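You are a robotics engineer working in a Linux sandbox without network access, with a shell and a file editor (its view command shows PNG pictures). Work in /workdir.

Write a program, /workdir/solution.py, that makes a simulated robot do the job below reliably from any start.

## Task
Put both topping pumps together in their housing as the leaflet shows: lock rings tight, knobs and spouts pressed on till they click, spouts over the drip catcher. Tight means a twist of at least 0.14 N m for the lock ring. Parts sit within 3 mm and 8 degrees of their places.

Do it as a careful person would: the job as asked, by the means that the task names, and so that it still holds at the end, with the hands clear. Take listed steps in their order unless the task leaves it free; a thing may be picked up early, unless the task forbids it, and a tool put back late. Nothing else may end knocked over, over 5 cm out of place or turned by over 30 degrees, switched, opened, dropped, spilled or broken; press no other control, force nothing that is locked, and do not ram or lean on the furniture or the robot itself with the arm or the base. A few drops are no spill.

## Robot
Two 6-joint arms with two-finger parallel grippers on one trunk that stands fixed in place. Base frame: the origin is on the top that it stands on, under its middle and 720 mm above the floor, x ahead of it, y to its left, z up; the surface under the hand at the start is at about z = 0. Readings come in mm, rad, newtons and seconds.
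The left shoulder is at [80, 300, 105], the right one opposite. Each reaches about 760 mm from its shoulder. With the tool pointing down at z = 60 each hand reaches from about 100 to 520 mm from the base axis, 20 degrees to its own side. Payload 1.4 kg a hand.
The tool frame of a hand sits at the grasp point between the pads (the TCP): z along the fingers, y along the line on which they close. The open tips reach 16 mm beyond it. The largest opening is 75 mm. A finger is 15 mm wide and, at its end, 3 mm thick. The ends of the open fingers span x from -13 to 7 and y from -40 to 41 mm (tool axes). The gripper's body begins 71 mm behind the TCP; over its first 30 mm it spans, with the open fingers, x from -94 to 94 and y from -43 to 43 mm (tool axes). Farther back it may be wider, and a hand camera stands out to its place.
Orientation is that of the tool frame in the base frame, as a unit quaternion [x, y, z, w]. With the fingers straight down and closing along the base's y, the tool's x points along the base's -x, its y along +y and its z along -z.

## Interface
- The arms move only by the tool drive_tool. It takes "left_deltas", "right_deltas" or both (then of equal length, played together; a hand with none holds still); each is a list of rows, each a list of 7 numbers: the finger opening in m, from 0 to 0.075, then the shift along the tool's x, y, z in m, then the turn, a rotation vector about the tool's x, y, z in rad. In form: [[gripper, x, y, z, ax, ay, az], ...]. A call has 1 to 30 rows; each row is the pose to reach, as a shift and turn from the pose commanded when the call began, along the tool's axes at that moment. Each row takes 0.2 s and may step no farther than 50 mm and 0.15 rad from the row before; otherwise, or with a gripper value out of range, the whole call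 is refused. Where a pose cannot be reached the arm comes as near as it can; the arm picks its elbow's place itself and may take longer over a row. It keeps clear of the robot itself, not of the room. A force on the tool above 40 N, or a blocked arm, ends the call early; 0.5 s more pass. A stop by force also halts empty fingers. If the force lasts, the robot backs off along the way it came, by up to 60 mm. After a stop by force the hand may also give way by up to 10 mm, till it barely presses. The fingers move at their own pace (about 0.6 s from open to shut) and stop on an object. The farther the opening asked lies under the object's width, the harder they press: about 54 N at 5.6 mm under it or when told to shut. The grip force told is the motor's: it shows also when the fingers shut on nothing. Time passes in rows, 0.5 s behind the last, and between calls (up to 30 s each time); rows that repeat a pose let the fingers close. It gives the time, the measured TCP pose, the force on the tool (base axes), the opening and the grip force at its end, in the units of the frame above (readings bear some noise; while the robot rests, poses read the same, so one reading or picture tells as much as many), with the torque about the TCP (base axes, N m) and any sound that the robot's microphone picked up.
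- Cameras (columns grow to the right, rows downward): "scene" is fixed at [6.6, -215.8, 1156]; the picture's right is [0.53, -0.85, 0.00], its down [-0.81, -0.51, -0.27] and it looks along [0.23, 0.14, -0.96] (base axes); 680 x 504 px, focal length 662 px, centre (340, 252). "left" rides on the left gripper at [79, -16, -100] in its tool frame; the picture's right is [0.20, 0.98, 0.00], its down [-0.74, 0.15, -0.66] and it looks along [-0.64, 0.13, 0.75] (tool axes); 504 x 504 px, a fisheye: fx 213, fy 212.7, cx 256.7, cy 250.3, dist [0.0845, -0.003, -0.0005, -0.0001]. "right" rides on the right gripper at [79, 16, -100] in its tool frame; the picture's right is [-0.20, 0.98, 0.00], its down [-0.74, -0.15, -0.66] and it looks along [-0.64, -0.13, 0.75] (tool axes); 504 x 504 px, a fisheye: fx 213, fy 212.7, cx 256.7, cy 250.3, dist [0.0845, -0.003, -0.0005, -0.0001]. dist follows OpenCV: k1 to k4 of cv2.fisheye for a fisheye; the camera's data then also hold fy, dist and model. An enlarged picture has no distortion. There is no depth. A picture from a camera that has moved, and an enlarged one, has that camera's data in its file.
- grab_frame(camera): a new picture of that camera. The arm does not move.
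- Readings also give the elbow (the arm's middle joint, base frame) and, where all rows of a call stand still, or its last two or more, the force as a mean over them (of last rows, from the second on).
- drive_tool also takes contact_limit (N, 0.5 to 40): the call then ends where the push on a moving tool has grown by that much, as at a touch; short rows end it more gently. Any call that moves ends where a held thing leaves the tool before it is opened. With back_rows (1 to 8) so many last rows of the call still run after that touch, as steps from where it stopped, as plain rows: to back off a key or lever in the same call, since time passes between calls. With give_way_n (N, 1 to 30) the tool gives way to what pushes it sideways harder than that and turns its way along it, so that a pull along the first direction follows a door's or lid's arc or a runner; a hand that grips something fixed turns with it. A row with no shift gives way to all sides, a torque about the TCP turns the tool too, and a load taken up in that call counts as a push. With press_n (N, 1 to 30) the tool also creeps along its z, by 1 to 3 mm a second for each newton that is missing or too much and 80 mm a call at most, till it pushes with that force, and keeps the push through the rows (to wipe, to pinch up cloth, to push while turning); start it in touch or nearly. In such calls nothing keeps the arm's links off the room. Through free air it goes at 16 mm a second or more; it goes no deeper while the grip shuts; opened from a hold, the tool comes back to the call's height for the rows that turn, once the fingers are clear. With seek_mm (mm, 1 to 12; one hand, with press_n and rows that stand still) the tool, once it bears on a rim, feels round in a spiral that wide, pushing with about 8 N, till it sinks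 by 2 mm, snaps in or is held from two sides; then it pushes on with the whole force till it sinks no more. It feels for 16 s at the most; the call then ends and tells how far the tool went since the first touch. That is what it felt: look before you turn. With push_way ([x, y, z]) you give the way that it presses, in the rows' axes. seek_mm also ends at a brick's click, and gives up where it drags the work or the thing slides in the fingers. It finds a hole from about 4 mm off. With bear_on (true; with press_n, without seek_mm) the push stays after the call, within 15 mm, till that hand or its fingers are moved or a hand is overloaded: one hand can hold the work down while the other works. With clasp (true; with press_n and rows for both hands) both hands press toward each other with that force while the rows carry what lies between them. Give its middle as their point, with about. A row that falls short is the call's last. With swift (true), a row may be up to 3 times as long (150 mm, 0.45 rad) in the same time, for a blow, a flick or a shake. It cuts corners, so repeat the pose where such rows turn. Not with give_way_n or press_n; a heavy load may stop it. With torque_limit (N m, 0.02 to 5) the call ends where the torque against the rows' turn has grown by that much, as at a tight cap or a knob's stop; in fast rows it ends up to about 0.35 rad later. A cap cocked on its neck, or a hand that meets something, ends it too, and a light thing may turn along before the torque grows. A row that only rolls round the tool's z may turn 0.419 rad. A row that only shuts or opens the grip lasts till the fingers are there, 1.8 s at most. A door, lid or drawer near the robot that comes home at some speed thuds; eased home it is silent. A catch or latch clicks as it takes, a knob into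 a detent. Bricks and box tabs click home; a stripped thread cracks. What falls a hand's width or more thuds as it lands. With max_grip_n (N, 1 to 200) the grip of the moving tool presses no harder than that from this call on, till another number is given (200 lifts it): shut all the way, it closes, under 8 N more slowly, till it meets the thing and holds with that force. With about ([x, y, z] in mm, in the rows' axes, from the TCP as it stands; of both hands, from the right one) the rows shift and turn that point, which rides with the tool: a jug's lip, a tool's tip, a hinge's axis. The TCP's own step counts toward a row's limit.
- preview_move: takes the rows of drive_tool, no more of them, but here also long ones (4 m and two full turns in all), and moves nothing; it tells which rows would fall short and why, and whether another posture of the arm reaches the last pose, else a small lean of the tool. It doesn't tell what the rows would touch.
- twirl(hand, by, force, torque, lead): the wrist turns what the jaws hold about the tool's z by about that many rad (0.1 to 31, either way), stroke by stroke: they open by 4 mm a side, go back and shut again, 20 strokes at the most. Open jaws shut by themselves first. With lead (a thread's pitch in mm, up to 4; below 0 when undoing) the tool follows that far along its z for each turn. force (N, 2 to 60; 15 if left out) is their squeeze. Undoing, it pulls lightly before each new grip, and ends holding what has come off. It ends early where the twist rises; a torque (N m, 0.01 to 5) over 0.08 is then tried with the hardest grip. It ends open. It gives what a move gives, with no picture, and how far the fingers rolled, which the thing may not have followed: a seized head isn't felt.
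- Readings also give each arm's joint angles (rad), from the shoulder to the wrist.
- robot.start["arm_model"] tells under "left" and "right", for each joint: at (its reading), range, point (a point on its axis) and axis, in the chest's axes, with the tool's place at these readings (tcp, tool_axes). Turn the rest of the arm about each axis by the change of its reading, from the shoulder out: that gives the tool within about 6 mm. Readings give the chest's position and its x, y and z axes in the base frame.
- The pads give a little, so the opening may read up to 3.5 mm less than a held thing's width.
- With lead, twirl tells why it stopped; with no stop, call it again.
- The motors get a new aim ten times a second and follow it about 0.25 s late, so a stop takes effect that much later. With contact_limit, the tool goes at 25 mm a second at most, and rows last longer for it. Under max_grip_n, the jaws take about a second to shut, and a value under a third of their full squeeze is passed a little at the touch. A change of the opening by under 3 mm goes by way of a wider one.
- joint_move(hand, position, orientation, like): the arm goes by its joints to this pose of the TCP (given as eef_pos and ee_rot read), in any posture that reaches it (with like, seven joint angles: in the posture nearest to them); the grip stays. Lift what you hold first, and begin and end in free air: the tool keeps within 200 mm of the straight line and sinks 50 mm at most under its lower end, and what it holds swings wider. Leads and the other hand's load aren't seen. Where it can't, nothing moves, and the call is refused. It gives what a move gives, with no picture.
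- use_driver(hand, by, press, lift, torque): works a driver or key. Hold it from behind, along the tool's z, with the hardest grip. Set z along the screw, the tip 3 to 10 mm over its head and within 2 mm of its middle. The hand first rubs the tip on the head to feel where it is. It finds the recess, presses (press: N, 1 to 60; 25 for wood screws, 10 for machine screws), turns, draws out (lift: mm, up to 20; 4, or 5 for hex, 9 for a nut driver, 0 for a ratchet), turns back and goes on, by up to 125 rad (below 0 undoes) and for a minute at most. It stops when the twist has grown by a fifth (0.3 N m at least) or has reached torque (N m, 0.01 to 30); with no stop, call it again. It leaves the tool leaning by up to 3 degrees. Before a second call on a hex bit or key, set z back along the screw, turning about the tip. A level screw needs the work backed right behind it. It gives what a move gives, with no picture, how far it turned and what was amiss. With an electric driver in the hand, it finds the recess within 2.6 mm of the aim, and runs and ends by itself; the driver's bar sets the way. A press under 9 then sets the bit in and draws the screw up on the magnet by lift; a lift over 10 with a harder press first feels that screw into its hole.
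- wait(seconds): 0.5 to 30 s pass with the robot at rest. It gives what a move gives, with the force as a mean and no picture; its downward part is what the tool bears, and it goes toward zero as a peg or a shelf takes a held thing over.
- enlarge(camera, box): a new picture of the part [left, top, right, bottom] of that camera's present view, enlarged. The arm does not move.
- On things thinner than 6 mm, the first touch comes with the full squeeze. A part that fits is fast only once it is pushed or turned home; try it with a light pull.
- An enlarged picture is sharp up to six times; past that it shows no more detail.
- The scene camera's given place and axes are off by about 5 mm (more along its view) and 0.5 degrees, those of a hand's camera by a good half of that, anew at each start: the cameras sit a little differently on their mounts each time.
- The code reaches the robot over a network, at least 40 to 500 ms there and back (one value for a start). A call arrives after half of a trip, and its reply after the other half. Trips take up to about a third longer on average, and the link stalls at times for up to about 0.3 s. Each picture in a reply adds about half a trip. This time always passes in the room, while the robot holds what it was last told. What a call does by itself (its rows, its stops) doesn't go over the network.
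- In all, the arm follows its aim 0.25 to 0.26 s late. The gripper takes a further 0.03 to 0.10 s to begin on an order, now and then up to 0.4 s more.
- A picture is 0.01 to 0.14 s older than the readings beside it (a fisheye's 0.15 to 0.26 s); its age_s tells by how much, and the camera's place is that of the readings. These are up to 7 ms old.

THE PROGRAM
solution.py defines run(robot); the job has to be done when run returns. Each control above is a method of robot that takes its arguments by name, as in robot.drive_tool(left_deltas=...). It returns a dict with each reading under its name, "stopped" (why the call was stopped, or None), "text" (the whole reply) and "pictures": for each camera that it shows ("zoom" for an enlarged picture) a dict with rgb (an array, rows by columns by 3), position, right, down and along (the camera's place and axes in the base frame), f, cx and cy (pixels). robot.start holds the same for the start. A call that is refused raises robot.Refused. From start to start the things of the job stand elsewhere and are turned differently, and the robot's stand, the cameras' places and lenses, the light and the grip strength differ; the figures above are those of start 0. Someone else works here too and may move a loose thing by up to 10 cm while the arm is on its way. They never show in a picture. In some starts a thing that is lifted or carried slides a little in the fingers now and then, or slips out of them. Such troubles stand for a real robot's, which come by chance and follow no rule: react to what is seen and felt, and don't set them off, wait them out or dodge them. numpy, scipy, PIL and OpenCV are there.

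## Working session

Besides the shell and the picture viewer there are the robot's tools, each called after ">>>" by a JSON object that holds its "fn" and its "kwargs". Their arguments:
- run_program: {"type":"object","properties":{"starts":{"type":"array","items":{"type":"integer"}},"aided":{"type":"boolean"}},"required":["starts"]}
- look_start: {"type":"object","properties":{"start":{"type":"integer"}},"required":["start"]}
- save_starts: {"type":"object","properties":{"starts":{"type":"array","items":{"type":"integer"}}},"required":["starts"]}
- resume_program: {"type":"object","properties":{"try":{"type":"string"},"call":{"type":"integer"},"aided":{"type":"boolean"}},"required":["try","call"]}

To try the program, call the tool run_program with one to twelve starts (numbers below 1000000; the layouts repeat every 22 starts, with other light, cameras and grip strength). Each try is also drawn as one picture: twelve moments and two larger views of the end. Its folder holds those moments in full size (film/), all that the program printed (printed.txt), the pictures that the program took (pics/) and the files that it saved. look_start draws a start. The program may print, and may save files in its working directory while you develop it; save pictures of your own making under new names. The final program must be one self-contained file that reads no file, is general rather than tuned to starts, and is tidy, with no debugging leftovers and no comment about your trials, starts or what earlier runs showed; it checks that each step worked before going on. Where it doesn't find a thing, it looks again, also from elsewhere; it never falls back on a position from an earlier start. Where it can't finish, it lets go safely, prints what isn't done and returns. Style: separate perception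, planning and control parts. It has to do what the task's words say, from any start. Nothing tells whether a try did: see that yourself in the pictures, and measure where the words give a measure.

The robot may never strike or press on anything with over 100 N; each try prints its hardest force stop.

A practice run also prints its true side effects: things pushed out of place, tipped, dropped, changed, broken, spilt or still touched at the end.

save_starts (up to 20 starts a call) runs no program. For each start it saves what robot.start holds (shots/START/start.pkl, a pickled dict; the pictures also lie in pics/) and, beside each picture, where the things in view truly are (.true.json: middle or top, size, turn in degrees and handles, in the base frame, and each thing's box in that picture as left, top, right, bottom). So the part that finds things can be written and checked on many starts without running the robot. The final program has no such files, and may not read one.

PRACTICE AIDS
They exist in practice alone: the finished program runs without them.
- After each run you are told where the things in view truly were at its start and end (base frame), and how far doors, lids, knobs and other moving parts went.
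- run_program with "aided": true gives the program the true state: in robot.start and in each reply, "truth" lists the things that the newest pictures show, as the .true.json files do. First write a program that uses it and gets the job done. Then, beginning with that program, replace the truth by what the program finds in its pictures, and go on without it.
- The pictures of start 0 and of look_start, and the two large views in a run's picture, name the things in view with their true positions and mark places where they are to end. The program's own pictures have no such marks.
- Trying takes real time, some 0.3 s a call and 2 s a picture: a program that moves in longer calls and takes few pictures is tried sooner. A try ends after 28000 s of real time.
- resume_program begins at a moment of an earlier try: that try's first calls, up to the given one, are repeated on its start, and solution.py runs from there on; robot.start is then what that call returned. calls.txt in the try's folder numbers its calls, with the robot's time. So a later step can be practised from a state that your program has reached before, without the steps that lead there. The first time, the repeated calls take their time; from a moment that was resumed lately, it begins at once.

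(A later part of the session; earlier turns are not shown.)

>>> {"fn": "run_program", "kwargs": {"starts": [386,377,379,380,382,385,388,389,390,391,394,392]}}

```text
start 386: the program ran to its end; ended at 1320 s after 823 calls; force stops 0; side effects: none; picture: runs/040_start386/film.png
truly, at the start (base frame, mm): pump housing middle [179.0, -133.0, 41.0], turned -88.0 degrees; drip catcher middle [269.0, -582.0, 10.0], turned 168.0 degrees; pump jar middle [361.0, 239.0, 57.0], turned -1.0 degrees; pump body middle [383.0, 76.0, 65.0], turned 145.0 degrees; valve ball middle [556.0, 227.0, 8.0], turned -48.0 degrees; plunger middle [142.0, 215.0, 9.0], turned 85.0 degrees; pump jar middle [523.0, -484.0, 54.0], turned -172.0 degrees; pump body middle [394.0, -328.0, 65.0], turned 83.0 degrees; valve ball middle [408.0, -142.0, 8.0], turned 86.0 degrees; return spring middle [322.0, -149.0, 35.0], turned -175.0 degrees; plunger middle [441.0, -478.0, 50.0], turned -105.0 degrees; lock ring middle [120.0, 112.0, 9.0], turned -120.0 degrees; pump knob middle [324.0, -40.0, 13.0], turned -145.0 degrees; spout middle [431.0, 247.0, 13.0], turned 118.0 degrees; lock ring middle [382.0, -435.0, 17.0], turned -65.0 degrees; pump knob middle [354.0, -214.0, 13.0], turned -36.0 degrees
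truly, at the end (base frame, mm): pump housing middle [196.0, -129.0, 41.0], turned -92.0 degrees; drip catcher middle [129.0, -126.0, 19.0], turned 88.0 degrees; pump jar middle [230.0, -78.0, 62.0], turned 88.0 degrees; pump body middle [230.0, -78.0, 83.0], turned -92.0 degrees; plunger middle [243.0, -182.0, 146.0], turned -115.0 degrees; pump jar middle [227.0, -182.0, 62.0], turned -91.0 degrees; pump body middle [227.0, -182.0, 83.0], turned -90.0 degrees; plunger middle [246.0, -78.0, 146.0], turned -31.0 degrees; lock ring middle [243.0, -182.0, 137.0], turned -104.0 degrees; pump knob middle [246.0, -78.0, 191.0], turned 79.0 degrees; spout middle [158.0, -182.0, 145.0], turned -90.0 degrees; lock ring middle [246.0, -78.0, 137.0], turned 82.0 degrees; pump knob middle [243.0, -182.0, 191.0], turned -98.0 degrees; spout middle [161.0, -74.0, 145.0], turned -93.0 degrees
spring: the spring doesn't lie as planned
Both pumps are put together.

start 377: the program ran to its end; ended at 909 s after 653 calls; force stops 0; side effects: none; picture: runs/040_start377/film.png
truly, at the start (base frame, mm): pump housing middle [253.0, -175.0, 41.0], turned -90.0 degrees; drip catcher middle [185.0, -627.0, 10.0], turned -44.0 degrees; pump jar middle [316.0, 143.0, 58.0], turned 94.0 degrees; pump body middle [363.0, 22.0, 65.0], turned -90.0 degrees; valve ball middle [311.0, 241.0, 8.0], turned 100.0 degrees; return spring middle [115.0, -58.0, 35.0], turned 83.0 degrees; plunger middle [396.0, -157.0, 42.0], turned -41.0 degrees; pump jar middle [363.0, -472.0, 58.0], turned -90.0 degrees; pump body middle [363.0, -372.0, 65.0], turned -90.0 degrees; valve ball middle [375.0, -558.0, 8.0], turned 83.0 degrees; return spring middle [403.0, -619.0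, 35.0], turned 121.0 degrees; plunger middle [250.0, -365.0, 50.0], turned -146.0 degrees; lock ring middle [403.0, -62.0, 13.0], turned -19.0 degrees; pump knob middle [213.0, -38.0, 21.0], turned 10.0 degrees; spout middle [161.0, 179.0, 11.0], turned -53.0 degrees; lock ring middle [-13.0, -153.0, 9.0], turned 86.0 degrees
truly, at the end (base frame, mm): pump housing middle [253.0, -175.0, 41.0], turned -90.0 degrees; drip catcher middle [185.0, -176.0, 19.0], turned 90.0 degrees; pump jar middle [286.0, -123.0, 62.0], turned 90.0 degrees; pump body middle [286.0, -123.0, 83.0], turned -89.0 degrees; plunger middle [302.0, -227.0, 146.0], turned -116.0 degrees; pump jar middle [286.0, -228.0, 62.0], turned -90.0 degrees; pump body middle [286.0, -228.0, 83.0], turned -90.0 degrees; plunger middle [302.0, -123.0, 146.0], turned -70.0 degrees; lock ring middle [302.0, -228.0, 137.0], turned 4.0 degrees; pump knob middle [302.0, -123.0, 191.0], turned -50.0 degrees; spout middle [217.0, -124.0, 145.0], turned -88.0 degrees; lock ring middle [302.0, -123.0, 137.0], turned 89.0 degrees; pump knob middle [302.0, -227.0, 191.0], turned -25.0 degrees; spout middle [217.0, -227.0, 145.0], turned -92.0 degrees; teal drying board middle [288.0, -420.0, 23.0], turned -90.0 degrees
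Both pumps are put together.

start 379: the program ran to its end; ended at 1187 s after 795 calls; force stops 0; side effects: none; picture: runs/040_start379/film.png
truly, at the start (base frame, mm): pump housing middle [305.0, -206.0, 41.0], turned 89.0 degrees; drip catcher middle [391.0, -673.0, 10.0], turned 177.0 degrees; pump jar middle [420.0, 149.0, 56.0], turned 32.0 degrees; pump body middle [458.0, -193.0, 57.0], turned -1.0 degrees; valve ball middle [136.0, 121.0, 8.0], turned -91.0 degrees; return spring middle [182.0, 171.0, 35.0], turned -113.0 degrees; plunger middle [127.0, 54.0, 42.0], turned 35.0 degrees; pump jar middle [413.0, -522.0, 58.0], turned -90.0 degrees; pump body middle [413.0, -422.0, 65.0], turned -90.0 degrees; valve ball middle [143.0, -297.0, 8.0], turned -34.0 degrees; return spring middle [393.0, -332.0, 35.0], turned -179.0 degrees; plunger middle [287.0, -524.0, 50.0], turned -85.0 degrees; lock ring middle [279.0, 1.0, 17.0], turned 142.0 degrees; pump knob middle [374.0, -4.0, 21.0], turned 73.0 degrees; spout middle [278.0, 176.0, 8.0], turned 134.0 degrees; lock ring middle [324.0, -350.0, 15.0], turned 7.0 degrees
truly, at the end (base frame, mm): pump housing middle [305.0, -205.0, 41.0], turned 89.0 degrees; drip catcher middle [372.0, -207.0, 19.0], turned 89.0 degrees; pump jar middle [273.0, -153.0, 62.0], turned -92.0 degrees; pump body middle [271.0, -256.0, 83.0], turned 90.0 degrees; plunger middle [255.0, -256.0, 146.0], turned -24.0 degrees; pump jar middle [271.0, -256.0, 62.0], turned -91.0 degrees; pump body middle [273.0, -152.0, 83.0], turned 89.0 degrees; plunger middle [258.0, -152.0, 146.0], turned 6.0 degrees; lock ring middle [255.0, -256.0, 137.0], turned 171.0 degrees; pump knob middle [255.0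, -256.0, 191.0], turned 102.0 degrees; spout middle [342.0, -154.0, 145.0], turned 89.0 degrees; lock ring middle [257.0, -152.0, 137.0], turned -60.0 degrees; pump knob middle [258.0, -152.0, 191.0], turned -139.0 degrees; spout middle [341.0, -256.0, 144.0], turned 91.0 degrees; teal drying board middle [338.0, -470.0, 23.0], turned -90.0 degrees
body: stopped in row 6 (right hand): the held thing left the tool; the commanded pose is now the measured one
body: the body slid in the fingers
ring: the fingers didn't get round the ring
ring: the fingers didn't get round the ring
spout: stopped in row 2 (right hand): the held thing left the tool; the commanded pose is now the measured one
spout: stopped in row 30 (right hand): the held thing left the tool; the commanded pose is now the measured one
Both pumps are put together.

start 380: the program ran to its end; ended at 989 s after 655 calls; force stops 0; side effects: none; picture: runs/040_start380/film.png
truly, at the start (base frame, mm): pump housing middle [303.0, -225.0, 41.0], turned -90.0 degrees; drip catcher middle [222.0, -738.0, 10.0], turned 30.0 degrees; pump jar middle [413.0, 72.0, 58.0], turned -90.0 degrees; pump body middle [413.0, -28.0, 65.0], turned -90.0 degrees; valve ball middle [304.0, -13.0, 16.0], turned 41.0 degrees; return spring middle [145.0, -102.0, 35.0], turned 8.0 degrees; plunger middle [93.0, -27.0, 42.0], turned 109.0 degrees; pump jar middle [474.0, -551.0, 58.0], turned 59.0 degrees; pump body middle [413.0, -422.0, 65.0], turned -90.0 degrees; valve ball middle [341.0, -557.0, 16.0], turned 106.0 degrees; return spring middle [350.0, -617.0, 35.0], turned 159.0 degrees; plunger middle [145.0, -381.0, 42.0], turned -177.0 degrees; lock ring middle [347.0, 189.0, 9.0], turned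 47.0 degrees; pump knob middle [454.0, -178.0, 13.0], turned 31.0 degrees; spout middle [221.0, 59.0, 14.0], turned 55.0 degrees; lock ring middle [259.0, -459.0, 17.0], turned 128.0 degrees
truly, at the end (base frame, mm): pump housing middle [303.0, -225.0, 41.0], turned -90.0 degrees; drip catcher middle [236.0, -226.0, 19.0], turned -90.0 degrees; pump jar middle [336.0, -174.0, 62.0], turned -91.0 degrees; pump body middle [336.0, -174.0, 83.0], turned -91.0 degrees; plunger middle [352.0, -278.0, 146.0], turned 35.0 degrees; pump jar middle [335.0, -278.0, 62.0], turned 90.0 degrees; pump body middle [335.0, -278.0, 83.0], turned -90.0 degrees; plunger middle [353.0, -174.0, 146.0], turned -57.0 degrees; lock ring middle [352.0, -174.0, 137.0], turned 15.0 degrees; pump knob middle [353.0, -174.0, 191.0], turned -27.0 degrees; spout middle [267.0, -172.0, 145.0], turned -92.0 degrees; lock ring middle [351.0, -278.0, 137.0], turned 142.0 degrees; pump knob middle [352.0, -278.0, 191.0], turned -102.0 degrees; spout middle [267.0, -277.0, 145.0], turned -92.0 degrees; teal drying board middle [338.0, -470.0, 23.0], turned -90.0 degrees
Both pumps are put together.

start 382: the program ran to its end; ended at 1147 s after 667 calls; force stops 0; side effects: none; picture: runs/040_start382/film.png
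truly, at the start (base frame, mm): pump housing middle [319.0, -223.0, 41.0], turned -10.0 degrees; drip catcher middle [322.0, -735.0, 10.0], turned 30.0 degrees; pump jar middle [497.0, 101.0, 56.0], turned 7.0 degrees; pump body middle [381.0, -22.0, 65.0], turned 11.0 degrees; valve ball middle [145.0, 135.0, 8.0], turned -82.0 degrees; return spring middle [264.0, 184.0, 35.0], turned 158.0 degrees; plunger middle [514.0, -73.0, 36.0], turned -82.0 degrees; pump jar middle [496.0, -542.0, 56.0], turned 71.0 degrees; pump body middle [413.0, -422.0, 65.0], turned -90.0 degrees; valve ball middle [6.0, -463.0, 8.0], turned 107.0 degrees; return spring middle [105.0, -88.0, 35.0], turned 153.0 degrees; plunger middle [69.0, -638.0, 42.0], turned 26.0 degrees; lock ring middle [330.0, 182.0, 9.0], turned -159.0 degrees; pump knob middle [298.0, -42.0, 21.0], turned 171.0 degrees; spout middle [255.0, 91.0, 16.0], turned 169.0 degrees; lock ring middle [180.0, -486.0, 14.0], turned 67.0 degrees
truly, at the end (base frame, mm): pump housing middle [319.0, -224.0, 41.0], turned -10.0 degrees; drip catcher middle [308.0, -291.0, 19.0], turned 170.0 degrees; pump jar middle [273.0, -181.0, 62.0], turned -11.0 degrees; pump body middle [376.0, -200.0, 83.0], turned -11.0 degrees; plunger middle [276.0, -166.0, 146.0], turned -135.0 degrees; pump jar middle [376.0, -200.0, 62.0], turned 169.0 degrees; pump body middle [273.0, -181.0, 83.0], turned -11.0 degrees; plunger middle [380.0, -184.0, 146.0], turned 118.0 degrees; lock ring middle [379.0, -184.0, 137.0], turned 146.0 degrees; pump knob middle [276.0, -166.0, 191.0], turned -137.0 degrees; spout middle [260.0, -249.0, 145.0], turned -12.0 degrees; lock ring middle [276.0, -165.0, 137.0], turned -90.0 degrees; pump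 knob middle [380.0, -184.0, 191.0], turned 90.0 degrees; spout middle [363.0, -267.0, 145.0], turned -11.0 degrees; teal drying board middle [338.0, -470.0, 23.0], turned -90.0 degrees
jar: the jar doesn't lie as planned
Both pumps are put together.

start 385: the program ran to its end; ended at 625 s after 487 calls; force stops 0; side effects: none; picture: runs/040_start385/film.png
truly, at the start (base frame, mm): pump housing middle [303.0, -125.0, 41.0], turned -90.0 degrees; drip catcher middle [317.0, -628.0, 10.0], turned -130.0 degrees; pump jar middle [372.0, 223.0, 58.0], turned 21.0 degrees; pump body middle [517.0, 261.0, 57.0], turned -157.0 degrees; valve ball middle [65.0, -99.0, 8.0], turned -112.0 degrees; return spring middle [453.0, -122.0, 35.0], turned 106.0 degrees; plunger middle [287.0, 68.0, 50.0], turned -100.0 degrees; pump jar middle [387.0, -460.0, 58.0], turned -29.0 degrees; pump body middle [542.0, -435.0, 57.0], turned -159.0 degrees; valve ball middle [144.0, -25.0, 8.0], turned 63.0 degrees; return spring middle [384.0, -286.0, 43.0], turned -76.0 degrees; plunger middle [126.0, -290.0, 9.0], turned -84.0 degrees; lock ring middle [450.0, -43.0, 9.0], turned 21.0 degrees; pump knob middle [103.0, 83.0, 13.0], turned 84.0 degrees; spout middle [381.0, 73.0, 16.0], turned 173.0 degrees; lock ring middle [448.0, -195.0, 9.0], turned 179.0 degrees
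truly, at the end (base frame, mm): pump housing middle [303.0, -125.0, 41.0], turned -90.0 degrees; drip catcher middle [317.0, -628.0, 10.0], turned -130.0 degrees; pump jar middle [335.0, -74.0, 62.0], turned 90.0 degrees; pump body middle [335.0, -73.0, 83.0], turned -90.0 degrees; plunger middle [352.0, -177.0, 146.0], turned -101.0 degrees; pump jar middle [336.0, -176.0, 62.0], turned -90.0 degrees; pump body middle [336.0, -176.0, 83.0], turned -90.0 degrees; plunger middle [351.0, -73.0, 146.0], turned 142.0 degrees; lock ring middle [441.0, -134.0, 9.0], turned 9.0 degrees; pump knob middle [103.0, 83.0, 13.0], turned 84.0 degrees; spout middle [381.0, 73.0, 16.0], turned 173.0 degrees; lock ring middle [352.0, -176.0, 143.0], turned 164.0 degrees; pump knob middle [139.0, -90.0, 13.0], turned -74.0 degrees; spout middle [137.0, -392.0, 8.0], turned 72.0 degrees
ring: the fingers missed the ring
ring: the ring doesn't lie as planned
ring: the ring wasn't seen where it had been
ring: no grasp was found
ring: no grasp was found
ring: no grasp was found
ring: no grasp was found
ring: no grasp was found
ring: no grasp was found
ring: no grasp was found
ring: no grasp was found
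ring: no grasp was found
ring: no grasp was found
ring: no grasp was found
ring: no grasp was found
ring: no grasp was found
Stopped: too many setbacks with the ring.
Not done: left ring, right ring, left brown knob, right red knob, left spout, right spout, catcher

start 388: the program ran to its end; ended at 1161 s after 691 calls; force stops 0; side effects: none; picture: runs/040_start388/film.png
truly, at the start (base frame, mm): pump housing middle [298.0, 70.0, 41.0], turned 171.0 degrees; drip catcher middle [172.0, -400.0, 10.0], turned -179.0 degrees; pump jar middle [233.0, 494.0, 50.0], turned 64.0 degrees; pump body middle [413.0, 272.0, 65.0], turned -90.0 degrees; valve ball middle [149.0, 210.0, 8.0], turned 42.0 degrees; return spring middle [447.0, 46.0, 35.0], turned -122.0 degrees; plunger middle [295.0, 304.0, 50.0], turned 5.0 degrees; pump jar middle [531.0, -242.0, 50.0], turned 151.0 degrees; pump body middle [413.0, -122.0, 65.0], turned -90.0 degrees; valve ball middle [450.0, 148.0, 8.0], turned 81.0 degrees; return spring middle [145.0, 71.0, 35.0], turned 24.0 degrees; plunger middle [455.0, -3.0, 42.0], turned -147.0 degrees; lock ring middle [489.0, 376.0, 14.0], turned 69.0 degrees; pump knob middle [126.0, 424.0, 13.0], turned -135.0 degrees; spout middle [246.0, 336.0, 16.0], turned 165.0 degrees; lock ring middle [296.0, -102.0, 17.0], turned 90.0 degrees
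truly, at the end (base frame, mm): pump housing middle [298.0, 70.0, 41.0], turned 171.0 degrees; drip catcher middle [309.0, 136.0, 19.0], turned 171.0 degrees; pump jar middle [241.0, 46.0, 62.0], turned -9.0 degrees; pump body middle [242.0, 46.0, 83.0], turned 170.0 degrees; plunger middle [239.0, 31.0, 146.0], turned -35.0 degrees; pump jar middle [344.0, 29.0, 62.0], turned 172.0 degrees; pump body middle [344.0, 30.0, 83.0], turned 172.0 degrees; plunger middle [342.0, 14.0, 146.0], turned -141.0 degrees; lock ring middle [342.0, 14.0, 137.0], turned 26.0 degrees; pump knob middle [342.0, 14.0, 191.0], turned -160.0 degrees; spout middle [353.0, 98.0, 145.0], turned 172.0 degrees; lock ring middle [239.0, 30.0, 137.0], turned 110.0 degrees; pump knob middle [239.0, 31.0, 191.0], turned 168.0 degrees; spout middle [254.0, 114.0, 145.0], turned 169.0 degrees
ring: the ring doesn't lie as planned
Both pumps are put together.

start 389: the program ran to its end; ended at 1307 s after 770 calls; force stops 0; side effects: none; picture: runs/040_start389/film.png
truly, at the start (base frame, mm): pump housing middle [382.0, 55.0, 41.0], turned -89.0 degrees; drip catcher middle [281.0, -330.0, 10.0], turned -6.0 degrees; pump jar middle [372.0, 464.0, 56.0], turned 25.0 degrees; pump body middle [254.0, 281.0, 65.0], turned -87.0 degrees; valve ball middle [238.0, 219.0, 16.0], turned 141.0 degrees; return spring middle [270.0, 433.0, 43.0], turned -35.0 degrees; plunger middle [229.0, 110.0, 42.0], turned 175.0 degrees; pump jar middle [451.0, -229.0, 58.0], turned -156.0 degrees; pump body middle [413.0, -122.0, 65.0], turned -90.0 degrees; valve ball middle [120.0, 227.0, 8.0], turned -122.0 degrees; return spring middle [65.0, -132.0, 35.0], turned 68.0 degrees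; plunger middle [124.0, -40.0, 42.0], turned -132.0 degrees; lock ring middle [577.0, 410.0, 9.0], turned 105.0 degrees; pump knob middle [452.0, 192.0, 13.0], turned -172.0 degrees; spout middle [165.0, 467.0, 9.0], turned 115.0 degrees; lock ring middle [273.0, -204.0, 17.0], turned -79.0 degrees
truly, at the end (base frame, mm): pump housing middle [382.0, 55.0, 41.0], turned -89.0 degrees; drip catcher middle [314.0, 53.0, 19.0], turned 91.0 degrees; pump jar middle [415.0, 106.0, 62.0], turned -89.0 degrees; pump body middle [415.0, 106.0, 83.0], turned -88.0 degrees; plunger middle [433.0, 2.0, 146.0], turned -156.0 degrees; pump jar middle [417.0, 2.0, 62.0], turned -89.0 degrees; pump body middle [417.0, 2.0, 83.0], turned -89.0 degrees; plunger middle [431.0, 107.0, 146.0], turned -72.0 degrees; lock ring middle [431.0, 107.0, 137.0], turned 70.0 degrees; pump knob middle [431.0, 107.0, 191.0], turned -110.0 degrees; spout middle [348.0, 2.0, 145.0], turned -91.0 degrees; lock ring middle [433.0, 2.0, 137.0], turned 11.0 degrees; pump knob middle [433.0, 2.0, 191.0], turned 40.0 degrees; spout middle [346.0, 104.0, 145.0], turned -88.0 degrees
ring: the ring wasn't seen where it had been
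spout: the spout slid in the fingers
catcher: the fingers didn't get round the catcher
Both pumps are put together.

start 390: the program ran to its end; ended at 1090 s after 685 calls; force stops 0; side effects: none; picture: runs/040_start390/film.png
truly, at the start (base frame, mm): pump housing middle [303.0, -225.0, 41.0], turned -90.0 degrees; drip catcher middle [400.0, -673.0, 10.0], turned 156.0 degrees; pump jar middle [497.0, 124.0, 56.0], turned 144.0 degrees; pump body middle [513.0, -2.0, 36.0], turned 180.0 degrees; return spring middle [145.0, 59.0, 35.0], turned 100.0 degrees; plunger middle [198.0, 175.0, 42.0], turned -22.0 degrees; pump jar middle [517.0, -508.0, 54.0], turned 25.0 degrees; pump body middle [393.0, -410.0, 65.0], turned 34.0 degrees; valve ball middle [333.0, -558.0, 16.0], turned -180.0 degrees; return spring middle [52.0, -488.0, 35.0], turned 132.0 degrees; plunger middle [242.0, -629.0, 42.0], turned -138.0 degrees; lock ring middle [314.0, 191.0, 9.0], turned -150.0 degrees; pump knob middle [109.0, -4.0, 13.0], turned -10.0 degrees; spout middle [330.0, 78.0, 16.0], turned 104.0 degrees; lock ring middle [124.0, -529.0, 9.0], turned 166.0 degrees; pump knob middle [234.0, -458.0, 21.0], turned -70.0 degrees
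truly, at the end (base frame, mm): pump housing middle [303.0, -225.0, 41.0], turned -90.0 degrees; drip catcher middle [236.0, -225.0, 19.0], turned 90.0 degrees; pump jar middle [336.0, -173.0, 62.0], turned 89.0 degrees; pump body middle [337.0, -172.0, 83.0], turned -90.0 degrees; plunger middle [352.0, -172.0, 146.0], turned -70.0 degrees; pump jar middle [336.0, -277.0, 62.0], turned 91.0 degrees; pump body middle [336.0, -277.0, 83.0], turned -88.0 degrees; plunger middle [352.0, -277.0, 146.0], turned -46.0 degrees; lock ring middle [353.0, -172.0, 137.0], turned 175.0 degrees; pump knob middle [352.0, -172.0, 191.0], turned -71.0 degrees; spout middle [268.0, -172.0, 145.0], turned -90.0 degrees; lock ring middle [352.0, -276.0, 137.0], turned -106.0 degrees; pump knob middle [352.0, -277.0, 191.0], turned 5.0 degrees; spout middle [267.0, -279.0, 145.0], turned -88.0 degrees; teal drying board middle [338.0, -470.0, 23.0], turned -90.0 degrees
ring: the ring doesn't lie as planned
Both pumps are put together.

start 391: the program ran to its end; ended at 1172 s after 719 calls; force stops 0; side effects: none; picture: runs/040_start391/film.png
truly, at the start (base frame, mm): pump housing middle [389.0, -39.0, 41.0], turned 87.0 degrees; drip catcher middle [359.0, -503.0, 10.0], turned 91.0 degrees; pump jar middle [471.0, 353.0, 56.0], turned -24.0 degrees; pump body middle [427.0, 173.0, 65.0], turned -91.0 degrees; valve ball middle [314.0, 288.0, 16.0], turned -179.0 degrees; return spring middle [-12.0, 242.0, 35.0], turned -148.0 degrees; plunger middle [343.0, 383.0, 42.0], turned 75.0 degrees; pump jar middle [412.0, -323.0, 58.0], turned -92.0 degrees; pump body middle [413.0, -222.0, 65.0], turned -90.0 degrees; return spring middle [61.0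, -171.0, 35.0], turned -167.0 degrees; plunger middle [89.0, -83.0, 42.0], turned 169.0 degrees; lock ring middle [236.0, 0.0, 9.0], turned 44.0 degrees; pump knob middle [373.0, 318.0, 21.0], turned 160.0 degrees; spout middle [217.0, 357.0, 13.0], turned -151.0 degrees; lock ring middle [296.0, -202.0, 17.0], turned 90.0 degrees; pump knob middle [222.0, -556.0, 13.0], turned -154.0 degrees
truly, at the end (base frame, mm): pump housing middle [389.0, -39.0, 41.0], turned 87.0 degrees; drip catcher middle [457.0, -42.0, 19.0], turned 88.0 degrees; pump jar middle [359.0, 15.0, 62.0], turned -93.0 degrees; pump body middle [359.0, 15.0, 83.0], turned 86.0 degrees; plunger middle [342.0, 16.0, 146.0], turned 131.0 degrees; pump jar middle [353.0, -89.0, 62.0], turned -93.0 degrees; pump body middle [353.0, -89.0, 83.0], turned 87.0 degrees; plunger middle [336.0, -88.0, 146.0], turned 137.0 degrees; lock ring middle [343.0, 16.0, 137.0], turned 41.0 degrees; pump knob middle [336.0, -88.0, 191.0], turned -126.0 degrees; spout middle [427.0, 10.0, 145.0], turned 86.0 degrees; lock ring middle [337.0, -88.0, 137.0], turned 57.0 degrees; pump knob middle [342.0, 16.0, 191.0], turned -37.0 degrees; spout middle [422.0, -93.0, 145.0], turned 87.0 degrees
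spout: the spout doesn't lie as planned
Both pumps are put together.

start 394: the program ran to its end; ended at 1199 s after 711 calls; force stops 0; side effects: none; picture: runs/040_start394/film.png
truly, at the start (base frame, mm): pump housing middle [303.0, 25.0, 41.0], turned -90.0 degrees; drip catcher middle [247.0, -415.0, 10.0], turned 20.0 degrees; pump jar middle [435.0, 413.0, 55.0], turned -57.0 degrees; pump body middle [413.0, 222.0, 65.0], turned -90.0 degrees; valve ball middle [138.0, 113.0, 8.0], turned -94.0 degrees; return spring middle [209.0, 421.0, 35.0], turned 92.0 degrees; plunger middle [362.0, 315.0, 50.0], turned -1.0 degrees; pump jar middle [495.0, -339.0, 56.0], turned -117.0 degrees; pump body middle [424.0, -131.0, 65.0], turned 104.0 degrees; valve ball middle [569.0, -244.0, 8.0], turned 73.0 degrees; return spring middle [467.0, 13.0, 35.0], turned 123.0 degrees; plunger middle [23.0, -144.0, 42.0], turned 29.0 degrees; lock ring middle [311.0, 489.0, 9.0], turned 19.0 degrees; pump knob middle [253.0, 289.0, 21.0], turned 21.0 degrees; spout middle [298.0, 161.0, 14.0], turned -98.0 degrees; lock ring middle [195.0, -119.0, 14.0], turned -158.0 degrees
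truly, at the end (base frame, mm): pump housing middle [302.0, 24.0, 41.0], turned -89.0 degrees; drip catcher middle [235.0, 23.0, 19.0], turned -90.0 degrees; pump jar middle [336.0, 75.0, 62.0], turned -89.0 degrees; pump body middle [336.0, 75.0, 83.0], turned -89.0 degrees; plunger middle [353.0, 75.0, 146.0], turned -15.0 degrees; pump jar middle [335.0, -29.0, 62.0], turned -89.0 degrees; pump body middle [335.0, -29.0, 83.0], turned -89.0 degrees; plunger middle [350.0, -29.0, 146.0], turned -149.0 degrees; lock ring middle [352.0, 75.0, 137.0], turned -115.0 degrees; pump knob middle [353.0, 75.0, 191.0], turned 37.0 degrees; spout middle [267.0, 74.0, 145.0], turned -90.0 degrees; lock ring middle [351.0, -28.0, 137.0], turned 98.0 degrees; pump knob middle [350.0, -29.0, 191.0], turned 7.0 degrees; spout middle [266.0, -29.0, 145.0], turned -90.0 degrees
ring: the fingers missed it
red knob: the red knob doesn't lie as planned
catcher: it rides on the tray's rim
Both pumps are put together.

start 392: the program ran to its end; ended at 1179 s after 789 calls; force stops 0; side effects: none; picture: runs/040_start392/film.png
truly, at the start (base frame, mm): pump housing middle [302.0, -232.0, 41.0], turned -90.0 degrees; drip catcher middle [386.0, -720.0, 10.0], turned 47.0 degrees; pump jar middle [465.0, 152.0, 56.0], turned -111.0 degrees; pump body middle [453.0, -10.0, 65.0], turned 16.0 degrees; valve ball middle [129.0, 75.0, 8.0], turned -145.0 degrees; return spring middle [456.0, -177.0, 35.0], turned 124.0 degrees; plunger middle [333.0, 114.0, 50.0], turned 8.0 degrees; pump jar middle [507.0, -527.0, 55.0], turned -146.0 degrees; pump body middle [69.0, -595.0, 26.0], turned -2.0 degrees; valve ball middle [393.0, -450.0, 16.0], turned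 50.0 degrees; return spring middle [-8.0, -519.0, 11.0], turned 128.0 degrees; plunger middle [156.0, -386.0, 42.0], turned 70.0 degrees; lock ring middle [367.0, 25.0, 17.0], turned -175.0 degrees; pump knob middle [438.0, -123.0, 13.0], turned -159.0 degrees; spout middle [273.0, 66.0, 16.0], turned 53.0 degrees; lock ring middle [455.0, -234.0, 9.0], turned 85.0 degrees
truly, at the end (base frame, mm): pump housing middle [302.0, -232.0, 41.0], turned -90.0 degrees; drip catcher middle [235.0, -233.0, 19.0], turned 90.0 degrees; pump jar middle [335.0, -179.0, 62.0], turned 90.0 degrees; pump body middle [335.0, -282.0, 83.0], turned -90.0 degrees; plunger middle [351.0, -282.0, 146.0], turned -153.0 degrees; pump jar middle [335.0, -283.0, 62.0], turned -90.0 degrees; pump body middle [335.0, -179.0, 83.0], turned -90.0 degrees; plunger middle [351.0, -178.0, 146.0], turned -36.0 degrees; lock ring middle [351.0, -179.0, 137.0], turned 160.0 degrees; pump knob middle [351.0, -178.0, 191.0], turned -143.0 degrees; spout middle [266.0, -178.0, 145.0], turned -90.0 degrees; lock ring middle [351.0, -282.0, 137.0], turned -65.0 degrees; pump knob middle [351.0, -282.0, 191.0], turned -156.0 degrees; spout middle [266.0, -283.0, 145.0], turned -89.0 degrees; teal drying board middle [338.0, -470.0, 23.0], turned -90.0 degrees
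ring: the ring doesn't lie as planned
ring: the ring doesn't lie as planned
Both pumps are put together.
```

View /workdir/runs/040_start385/film.png

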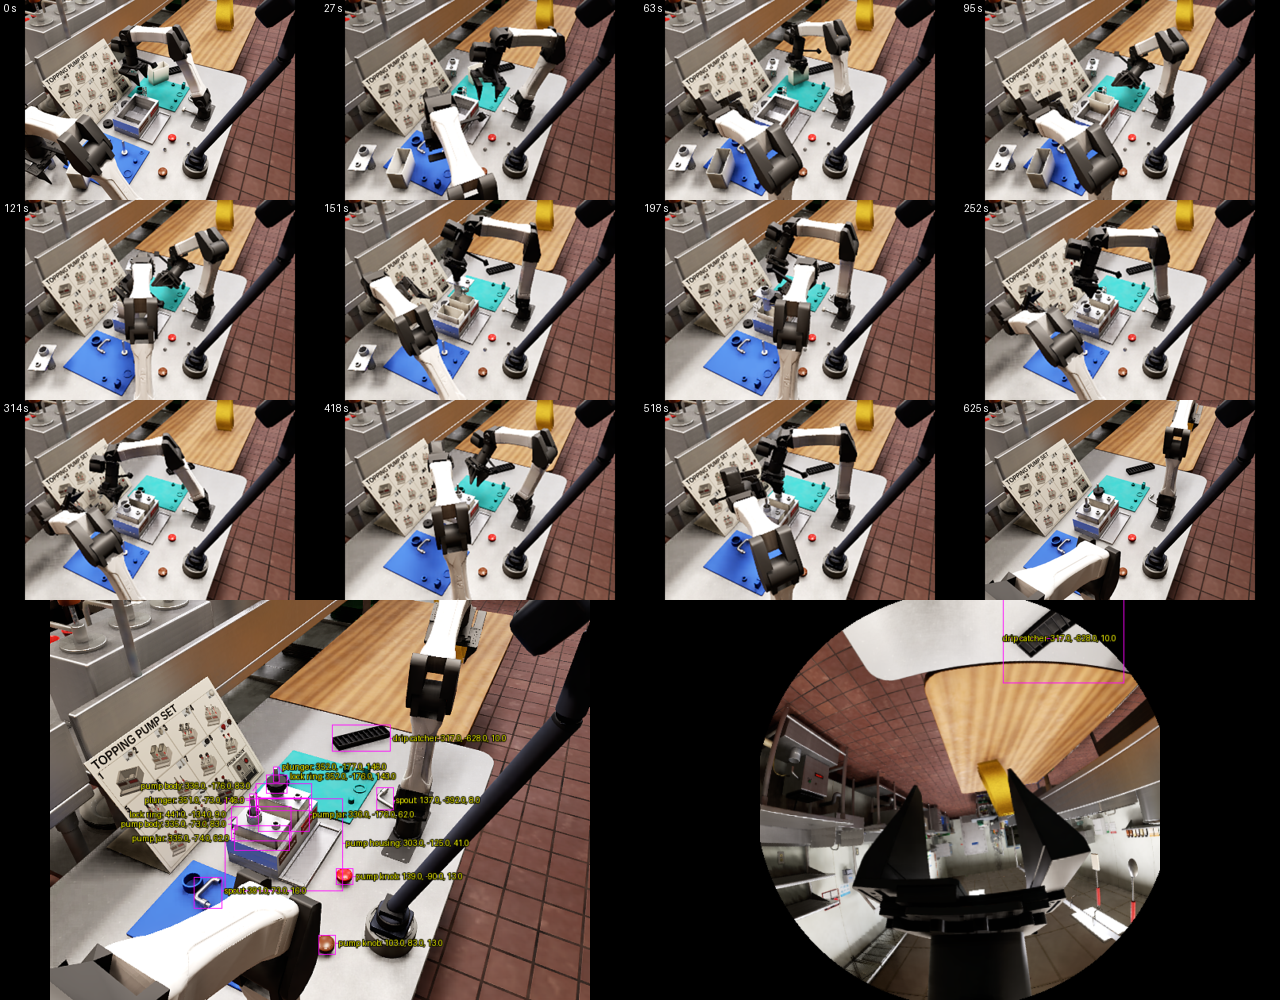

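```bash
cd /workdir; sed -n 300,560p src/2_planning.py
```

```text
        ways = (turn(Z, random.uniform(-PI, PI, count)) @ turn(Y, PI - np.arccos(random.uniform(0.2, 1, count)))
                @ turn(Z, random.uniform(-PI, PI, count)))
        cameras = (shift(*point) @ ways @ shift(z=-random.uniform(*distances, count))
                   @ turn(Y, random.uniform(-0.5, 0.5, count)) @ turn(X, -random.uniform(0.3, 0.65, count)))
        cameras = cameras[self.at_ease(solve_joints(self.hand, cameras @ inv(self.model.mount)))][:400]
        joints = self.model.solve(cameras @ inv(self.model.mount))
        good = self.at_ease(joints) & (mirrored(self.hand, joints)[:, 0] < 1.4)   # not trapped behind the stand
        good[good] = self.clearance(joints[good], FULL_OPENING) > 28
        return joints[good], cameras[good, :3, 3]

    def sight(self, cameras, point):
        """For each camera's place, how free its line of sight to the point is: the least gap, as an angle."""
        ways = np.arange(30, 400, 12)
        spots = point + unit(cameras - point)[:, None] * ways[:, None]
        return (self.gaps(np.concatenate([spots, 0 * spots[..., :1]], -1)) / ways.clip(0, 130)).min(1)


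@dataclass
class Handling:
    """How a kind of part is gripped."""
    grips: list      # each: poses in the part (the fingers close along y and may tilt about it), width, cost
    backs: tuple     # how far the TCP may stay behind such a point
    squeeze: float   # N
    weight: float    # N
    holder: tuple = None   # where it stands on the right board for a new grip, and how deep
    topples: bool = False  # it can't be stood on the table
    slender: bool = False  # it can slide far in the fingers without that being felt
    exit: float = STAND_OFF / 2   # how far the fingers must be able to draw back at its place


def round_about(point, count):
    return shift(*point) @ turn(Z, np.arange(count) * 2 * PI / count)


ACROSS = turn(Z, PI / 2)
KNOB = Handling([(shift(z=18), 36, 0), (shift(z=5), 18, 0.5)], (0, 4, 8, 11), 50, 0.2)
HANDLING = {
    "housing": Handling([(round_about((x, y, 77), 2), 10, 0) for x in (-40, 0, 40) for y in (-28.9, 94)]
                        + [(round_about((x, 33, 77), 2) @ ACROSS, 18, 1) for x in (-91, 91)], (0,), 50, 0.0),
    "jar": Handling([(shift(0, y, 86) @ ACROSS, 58, abs(y) / 40) for y in (-30, 0, 30)]
                    + [(round_about((28, y, 88), 2) @ ACROSS, 2.2, 1.5 + abs(y) / 40) for y in (-25, 0, 25)]
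                    + [(round_about((0, 54, 88), 2), 2.2, 2.5)], (0,), 50, 0.8),
    "body": Handling([(round_about((0, 0, 104), 16), 33.5, 0)]
                     + [(round_about((0, y, 89), 2) @ ACROSS, 62, 1.5) for y in (-45, -14, 20)]
                     + [(round_about((0, 0, z), 8), 33.5, 1) for z in (20, 62)],
                     (1, 6), 50, 2.0, holder=(-48, 91, 8, 22), topples=True),
    "ball": Handling([(shift(z=8), 16, 0)], (9, 10.5, 12, 13.3), 20, 0.15),
    "spring": Handling([(shift(z=z), 23.5, (58 - z) / 30) for z in (58, 45)], (0, 7, 11), 20, 0.1, slender=True),
    "plunger": Handling([(shift(z=z), 10, (70 - z) / 30) for z in (70, 55, 30)] + [(shift(z=6), 25, 1.5)],
                        (0, 9, 11.5, 13.5), 35, 0.4, slender=True),
    "ring": Handling([(shift(z=9), 46, 0)], (4, 7, 10, 13), 35, 0.2),
    "brown knob": KNOB,
    "red knob": KNOB,
    "spout": Handling([(round_about((0, 0, 22.5), 24), 17, 0), (round_about((0, 0, 34), 12), 12, 0.5)]
                      + [(shift(0, -18, 48.3) @ turn(Y, roll) @ round_about((0, 0, 0), 2) @ ACROSS, 12, 0.3 + 2.5 * roll ** 2)
                         for roll in (0, 0.25, -0.25, 0.5, -0.5, 0.8, -0.8, 1.6, -1.6)]
                      + [(shift(0, -44, 48.3) @ turn(Y, roll) @ round_about((0, 0, 0), 2) @ ACROSS, 12, 7)
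                         for roll in (1.6, -1.6)],
                      (2, 9, 11, 12.5), 54, 0.5, holder=(88, -48, 10, 10)),
    "catcher": Handling([(shift(x, y, 12) @ ACROSS, 39, abs(x) / 70) for x in range(-72, 73, 18) for y in (-13, -6, 0, 6, 13)]
                        + [(shift(x, 0, 12), 52, abs(x) / 70) for x in (-78, -40, 0, 40, 78)],
                        (8, 11), 50, 1.0, exit=15),
}
GRASP = np.dtype([("pose", float, (4, 4)), ("width", float), ("cost", float)])


@cache
def grasps_for(kind):
    """All tool poses, in the part's frame, at which only the pads meet it."""
    handling, found = HANDLING[kind], []
    tilts = np.radians([0, 10, 20, 30, 38, 45, 52, 60, 75, 90, 105, 120, 128, 135, 142, 150, 165, 180])
    tilts = np.zeros(1) if kind == "ball" else np.r_[tilts, -tilts[1:-1]]
    for frames, width, cost in handling.grips:
        balls = np.vstack([finger_balls(width + 9), PALM, CAMERA * [1, 0, 1, 1.2]])
        balls = np.vstack([balls - (0, 0, way, 0) for way in (0, 12, 25, 40)])
        for back in handling.backs:
            for tool in (frames.reshape(-1, 1, 4, 4) @ turn(Y, tilts) @ POINTING_DOWN @ shift(z=-back)).reshape(-1, 4, 4):
                if (solid_distance(carry(tool, balls[:, :3]), SHAPES[kind].solids) > balls[:, 3]).all():
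                    found.append((tool, width, cost + (back / 13) ** 3))
    return np.array(found, GRASP)


@cache
def alike(kind):
    """The turns that leave a part looking the same."""
    shape = SHAPES[kind]
    turns, tilts = round_about((0, 0, 0), shape.symmetry or 24), turn(Y, np.array([0, PI][:1 + (kind == "spring")]))
    if kind == "ball":
        tilts = turn(Y, np.radians([0, -12, 12, -22, 22, -31, 32, -39, -47]))[:, None] @ turn(X, np.radians([0, 10, -10, 19, -19]))
    middle = shift(z=shape.middle[Z])
    return (turns[:, None] @ middle @ tilts.reshape(-1, 4, 4) @ inv(middle)).reshape(-1, 4, 4)


@dataclass(eq=False)
class Place:
    """Where a part is let go: on the table, on the thing that it is fitted to, or in the other hand."""
    offset: np.ndarray
    rise: float = LIFT   # it comes straight down from this far above
    base: Thing = None
    cost: float = 0.0
    next_grasp: np.void = None   # with which the other hand takes it

    @property
    def pose(self):
        return self.base.pose @ self.offset if self.base else self.offset

    @property
    def mouth(self):
        """Where the part first meets what it goes onto."""
        return self.pose[:3, 3] + (self.base.shape.hull[:, Z].max() - self.offset[Z, 3] if self.base else LIFT) * UP


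@dataclass
class Move:
    """One hand takes a part and lets go of it at a place."""
    part: Thing
    hand: str
    grasp: np.void
    start_turn: np.ndarray   # which of the poses that look alike is meant, where it lies
    place: Place
    end_turn: np.ndarray     # and at the place

    @property
    def take(self):
        return self.part.pose @ self.start_turn @ self.grasp["pose"]

    @property
    def give(self):
        return self.place.pose @ self.end_turn @ (inv(self.part.in_hand) if self.part.hand else self.grasp["pose"])


class Route:
    """The ways to bring one part to one of its places, with stopovers for a new grip where need be."""
    MOVE_COST, HAND_OVER_COST = 4.0, 3.0

    def __init__(self, world, part, places, daring, without=None):
        self.world, self.part, self.goals = world, part, len(places)
        self.spaces = [Space(world, hand, without=[part, without], daring=daring) for hand in HANDS]
        self.grasps = grasps_for(part.kind)
        if part.hand:
            self.grasps = np.append(self.grasps, np.array([(inv(part.in_hand), part.width, 0)], GRASP))
        self.places, self.costs, self.turns = [], [], []
        for place in [Place(part.pose, way_out(part)[Z]), *places, *part.stopovers, *part.origins, *self.holders()]:
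            self.add(place)
        if part.hand:
            self.costs[0][:], self.turns[0][:] = np.inf, 0
            self.costs[0][HANDS.index(part.hand), -1] = 0

    def holders(self):
        """The free holders on the boards, in which the part stands upright for a new grip."""
        holder = HANDLING[self.part.kind].holder
        for kind, side in (("left board", -1), ("right board", 1)) if holder else ():
            for board in self.world.all(kind):
                space = Space(self.world, "left", without=[self.part, board])
                for offset in round_about((side * holder[X], holder[Y], holder[Z]), 8):
                    if space.gaps(moved_balls(board.pose @ offset, outline_balls(self.part.kind))).min() > 6:
                        yield Place(offset, holder[3] + 11, board, 0.5 + (offset[X, X] < 0.9))

    def add(self, place, useful=None):
        costs, turns = np.full((2, len(self.grasps)), np.inf), np.zeros((2, len(self.grasps)), int)
        stand_off = HANDLING[self.part.kind].exit if 0 < len(self.places) <= self.goals else STAND_OFF
        poses, shunned = place.pose @ alike(self.part.kind), self.part.failed_takes * (not self.places)
        for i, space in enumerate(self.spaces):
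            some = slice(None) if useful is None else useful[i]
            costs[i, some], turns[i, some] = space.access(poses, self.grasps[some], place.rise, stand_off, shunned)
        if place.base:
            costs += 6 * likeness(self.grasps["pose"], self.part.failed_grasps, 8)
        self.places.append(place)
        self.costs.append(costs + place.cost + self.grasps["cost"] / 2)
        self.turns.append(turns)

    def add_set_downs(self, count, random, all_grasps, as_held=False):
        """Adds free spots on the table or a board; unless all_grasps, only for the grasps of the two ends."""
        useful = None if all_grasps else np.isfinite(self.costs[:1 + self.goals]).any(0)
        shape, space = self.part.shape, self.spaces[0]
        centre = np.median([thing.middle[Y] for thing in self.world.things if thing.shape.flat])
        for _ in range(150 * count):
            up = shape.rests[random.integers(len(shape.rests)) * (random.random() < 0.7)]
            laid_down = up[Z] < min(self.part.pose[Z, Z] - 0.6, shape.rests[0, Z])
            if as_held:
                up = self.part.pose[Z, :3]
            elif up[Z] > 0.9 if HANDLING[self.part.kind].topples else laid_down:
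                continue
            spot = random.uniform([110, -150], [500, 150]) + [0, random.choice([0, 0, centre, self.part.middle[Y]])]
            pose = shift(*spot) @ turn(Z, random.uniform(-PI, PI)) @ levelling(up) @ shift(*-shape.middle)
            hull = carry(pose, shape.hull)
            foot = hull[hull[:, Z] < hull[:, Z].min() + 12]
            floor = self.world.floor(np.vstack([foot + (x, y, 0) for x in (-10, 10) for y in (-10, 10)]))
            pose = shift(z=floor[0] - hull[:, Z].min()) @ pose
            outline = moved_balls(pose, outline_balls(self.part.kind))
            outline[:, Z] = outline[:, Z].clip(floor[0] + 16)
            if np.ptp(floor) == 0 and floor[0] < BOARD_TOP and abs(spot[Y] - centre) < 430 and space.gaps(outline).min() > 13:
                self.add(Place(pose, cost=1.5 * (shape.symmetry == 0 and abs(up[Z]) < 0.5) + 3 * laid_down), useful)
                count -= 1
            if not count:
                break

    def add_hand_overs(self, giver, random):
        """Adds places where one hand, with a grasp of the start, passes the part to the other, with one of a goal."""
        ends, pairs = [self.costs[0][giver], np.min(self.costs[1:1 + self.goals], axis=0)[1 - giver]], []
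        for chance in np.linspace(0.3, 1.5, 40) if np.isfinite(ends).any(1).all() else ():
            picks = np.argmin(ends - chance * random.gumbel(size=np.shape(ends)), axis=1)
            grasps = self.grasps[picks]
            grasps["pose"][1] = random.choice(alike(self.part.kind)) @ grasps["pose"][1]
            swept = [[swept_balls(HANDS[hand], grasp["pose"], grasp["width"] + np.array([0, 12, 24]), ways)
                      for ways in ([0], [0, 20, 40])] for hand, grasp in zip((giver, 1 - giver), grasps)]
            gap = min(least_gap(swept[0][0], swept[1][1]), least_gap(swept[0][1], swept[1][0]))
            if gap > 5:
                crowding = 8 * np.exp(-gap / 6)
                pairs.append((ends[0][picks[0]] + ends[1][picks[1]] + crowding, crowding, picks, grasps))
        for _, crowding, picks, grasps in sorted(pairs, key=lambda pair: pair[0])[:3]:
            pose, cost = self.meeting([self.spaces[giver], self.spaces[1 - giver]], grasps, random)
            self.places.append(Place(pose, 0.0, next_grasp=grasps[1]))
            self.costs.append(np.full_like(self.costs[0], np.inf))
            cost += self.HAND_OVER_COST * (1 + bool(self.part.hand) * len(self.part.failed_takes)) ** 2
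            self.costs[-1][[giver, 1 - giver], picks] = (cost + crowding + grasps["cost"]) / 2
            self.turns.append(0 * self.turns[0])

    def meeting(self, spaces, grasps, random, count=2000):
        """A pose of the part in the air at which two hands can have these grasps, and its cost."""
        poses = rigid(Rotation.random(count, random).as_matrix(), random.uniform([200, -130, 130], [450, 130, 380], (count, 3)))
        for space, grasp in zip(spaces, grasps):
            poses = poses[space.at_ease(solve_joints(space.hand, poses @ grasp["pose"]))]
        if not len(poses := poses[:30]):
            return np.eye(4), np.inf
        cost, arms = np.zeros(len(poses)), []
        for space, grasp in zip(spaces, grasps):
            tools = poses @ grasp["pose"]
            cost += 3 * space.rate([tools, tools @ shift(z=-STAND_OFF)], np.full(len(poses), FULL_OPENING))
            cost += 0.5 * (1 + (tools @ space.model.mount)[:, Z, Z])   # the cameras take their bearings from the table
            arms.append(space.balls(space.model.solve(tools), FULL_OPENING))
        room = np.min([least_gap(arms[0], arms[1][:, -LIMB_BALLS:]), least_gap(arms[1], arms[0][:, -LIMB_BALLS:]),
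                       spaces[0].gaps(moved_balls(poses, outline_balls(self.part.kind))).min(1)], axis=0)
        cost[room < 30] = np.inf
        return poses[cost.argmin()], cost.min()

    def hindrance(self):
        """The loose thing that is most in the hand's way where the part lies or where it is to go, or None."""
        def ends(route):
            return min(route.costs[0].min(), 60) + min(np.min(route.costs[1:1 + route.goals]), 60)
        places = self.places[:1 + self.goals]
        costs = {thing: ends(Route(self.world, self.part, places[1:], self.spaces[0].daring, thing))
                 for thing in self.world.things if not (thing.fitted or thing.shape.flat or thing is self.part)
                 and min(norm(thing.middle - place.mouth) for place in places) < 150 + thing.shape.radius}
        costs[None] = ends(self) - self.MOVE_COST
        return min(costs, key=costs.get)

    def best(self):
        """For each goal the cost of the cheapest way there, and the places on that way."""
        costs = np.array(self.costs).reshape(len(self.costs), -1)
        edges = np.array([(row + costs).min(1) for row in costs]) + self.MOVE_COST
        edges[1:1 + self.goals] = np.inf
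        total, ways = edges[0], [[i] for i in range(len(edges))]
        for _ in range(3):
            through = total[:, None] + edges
            ways = [ways[via] + [i] if through[via, i] < total[i] else ways[i] for i, via in enumerate(through.argmin(0))]
            total = np.minimum(total, through.min(0))
        return total[1:1 + self.goals], ways[1:1 + self.goals]

    def first_move(self, way):
        index, later = way[0], [self.places[i] for i in way[1:-1]]
```

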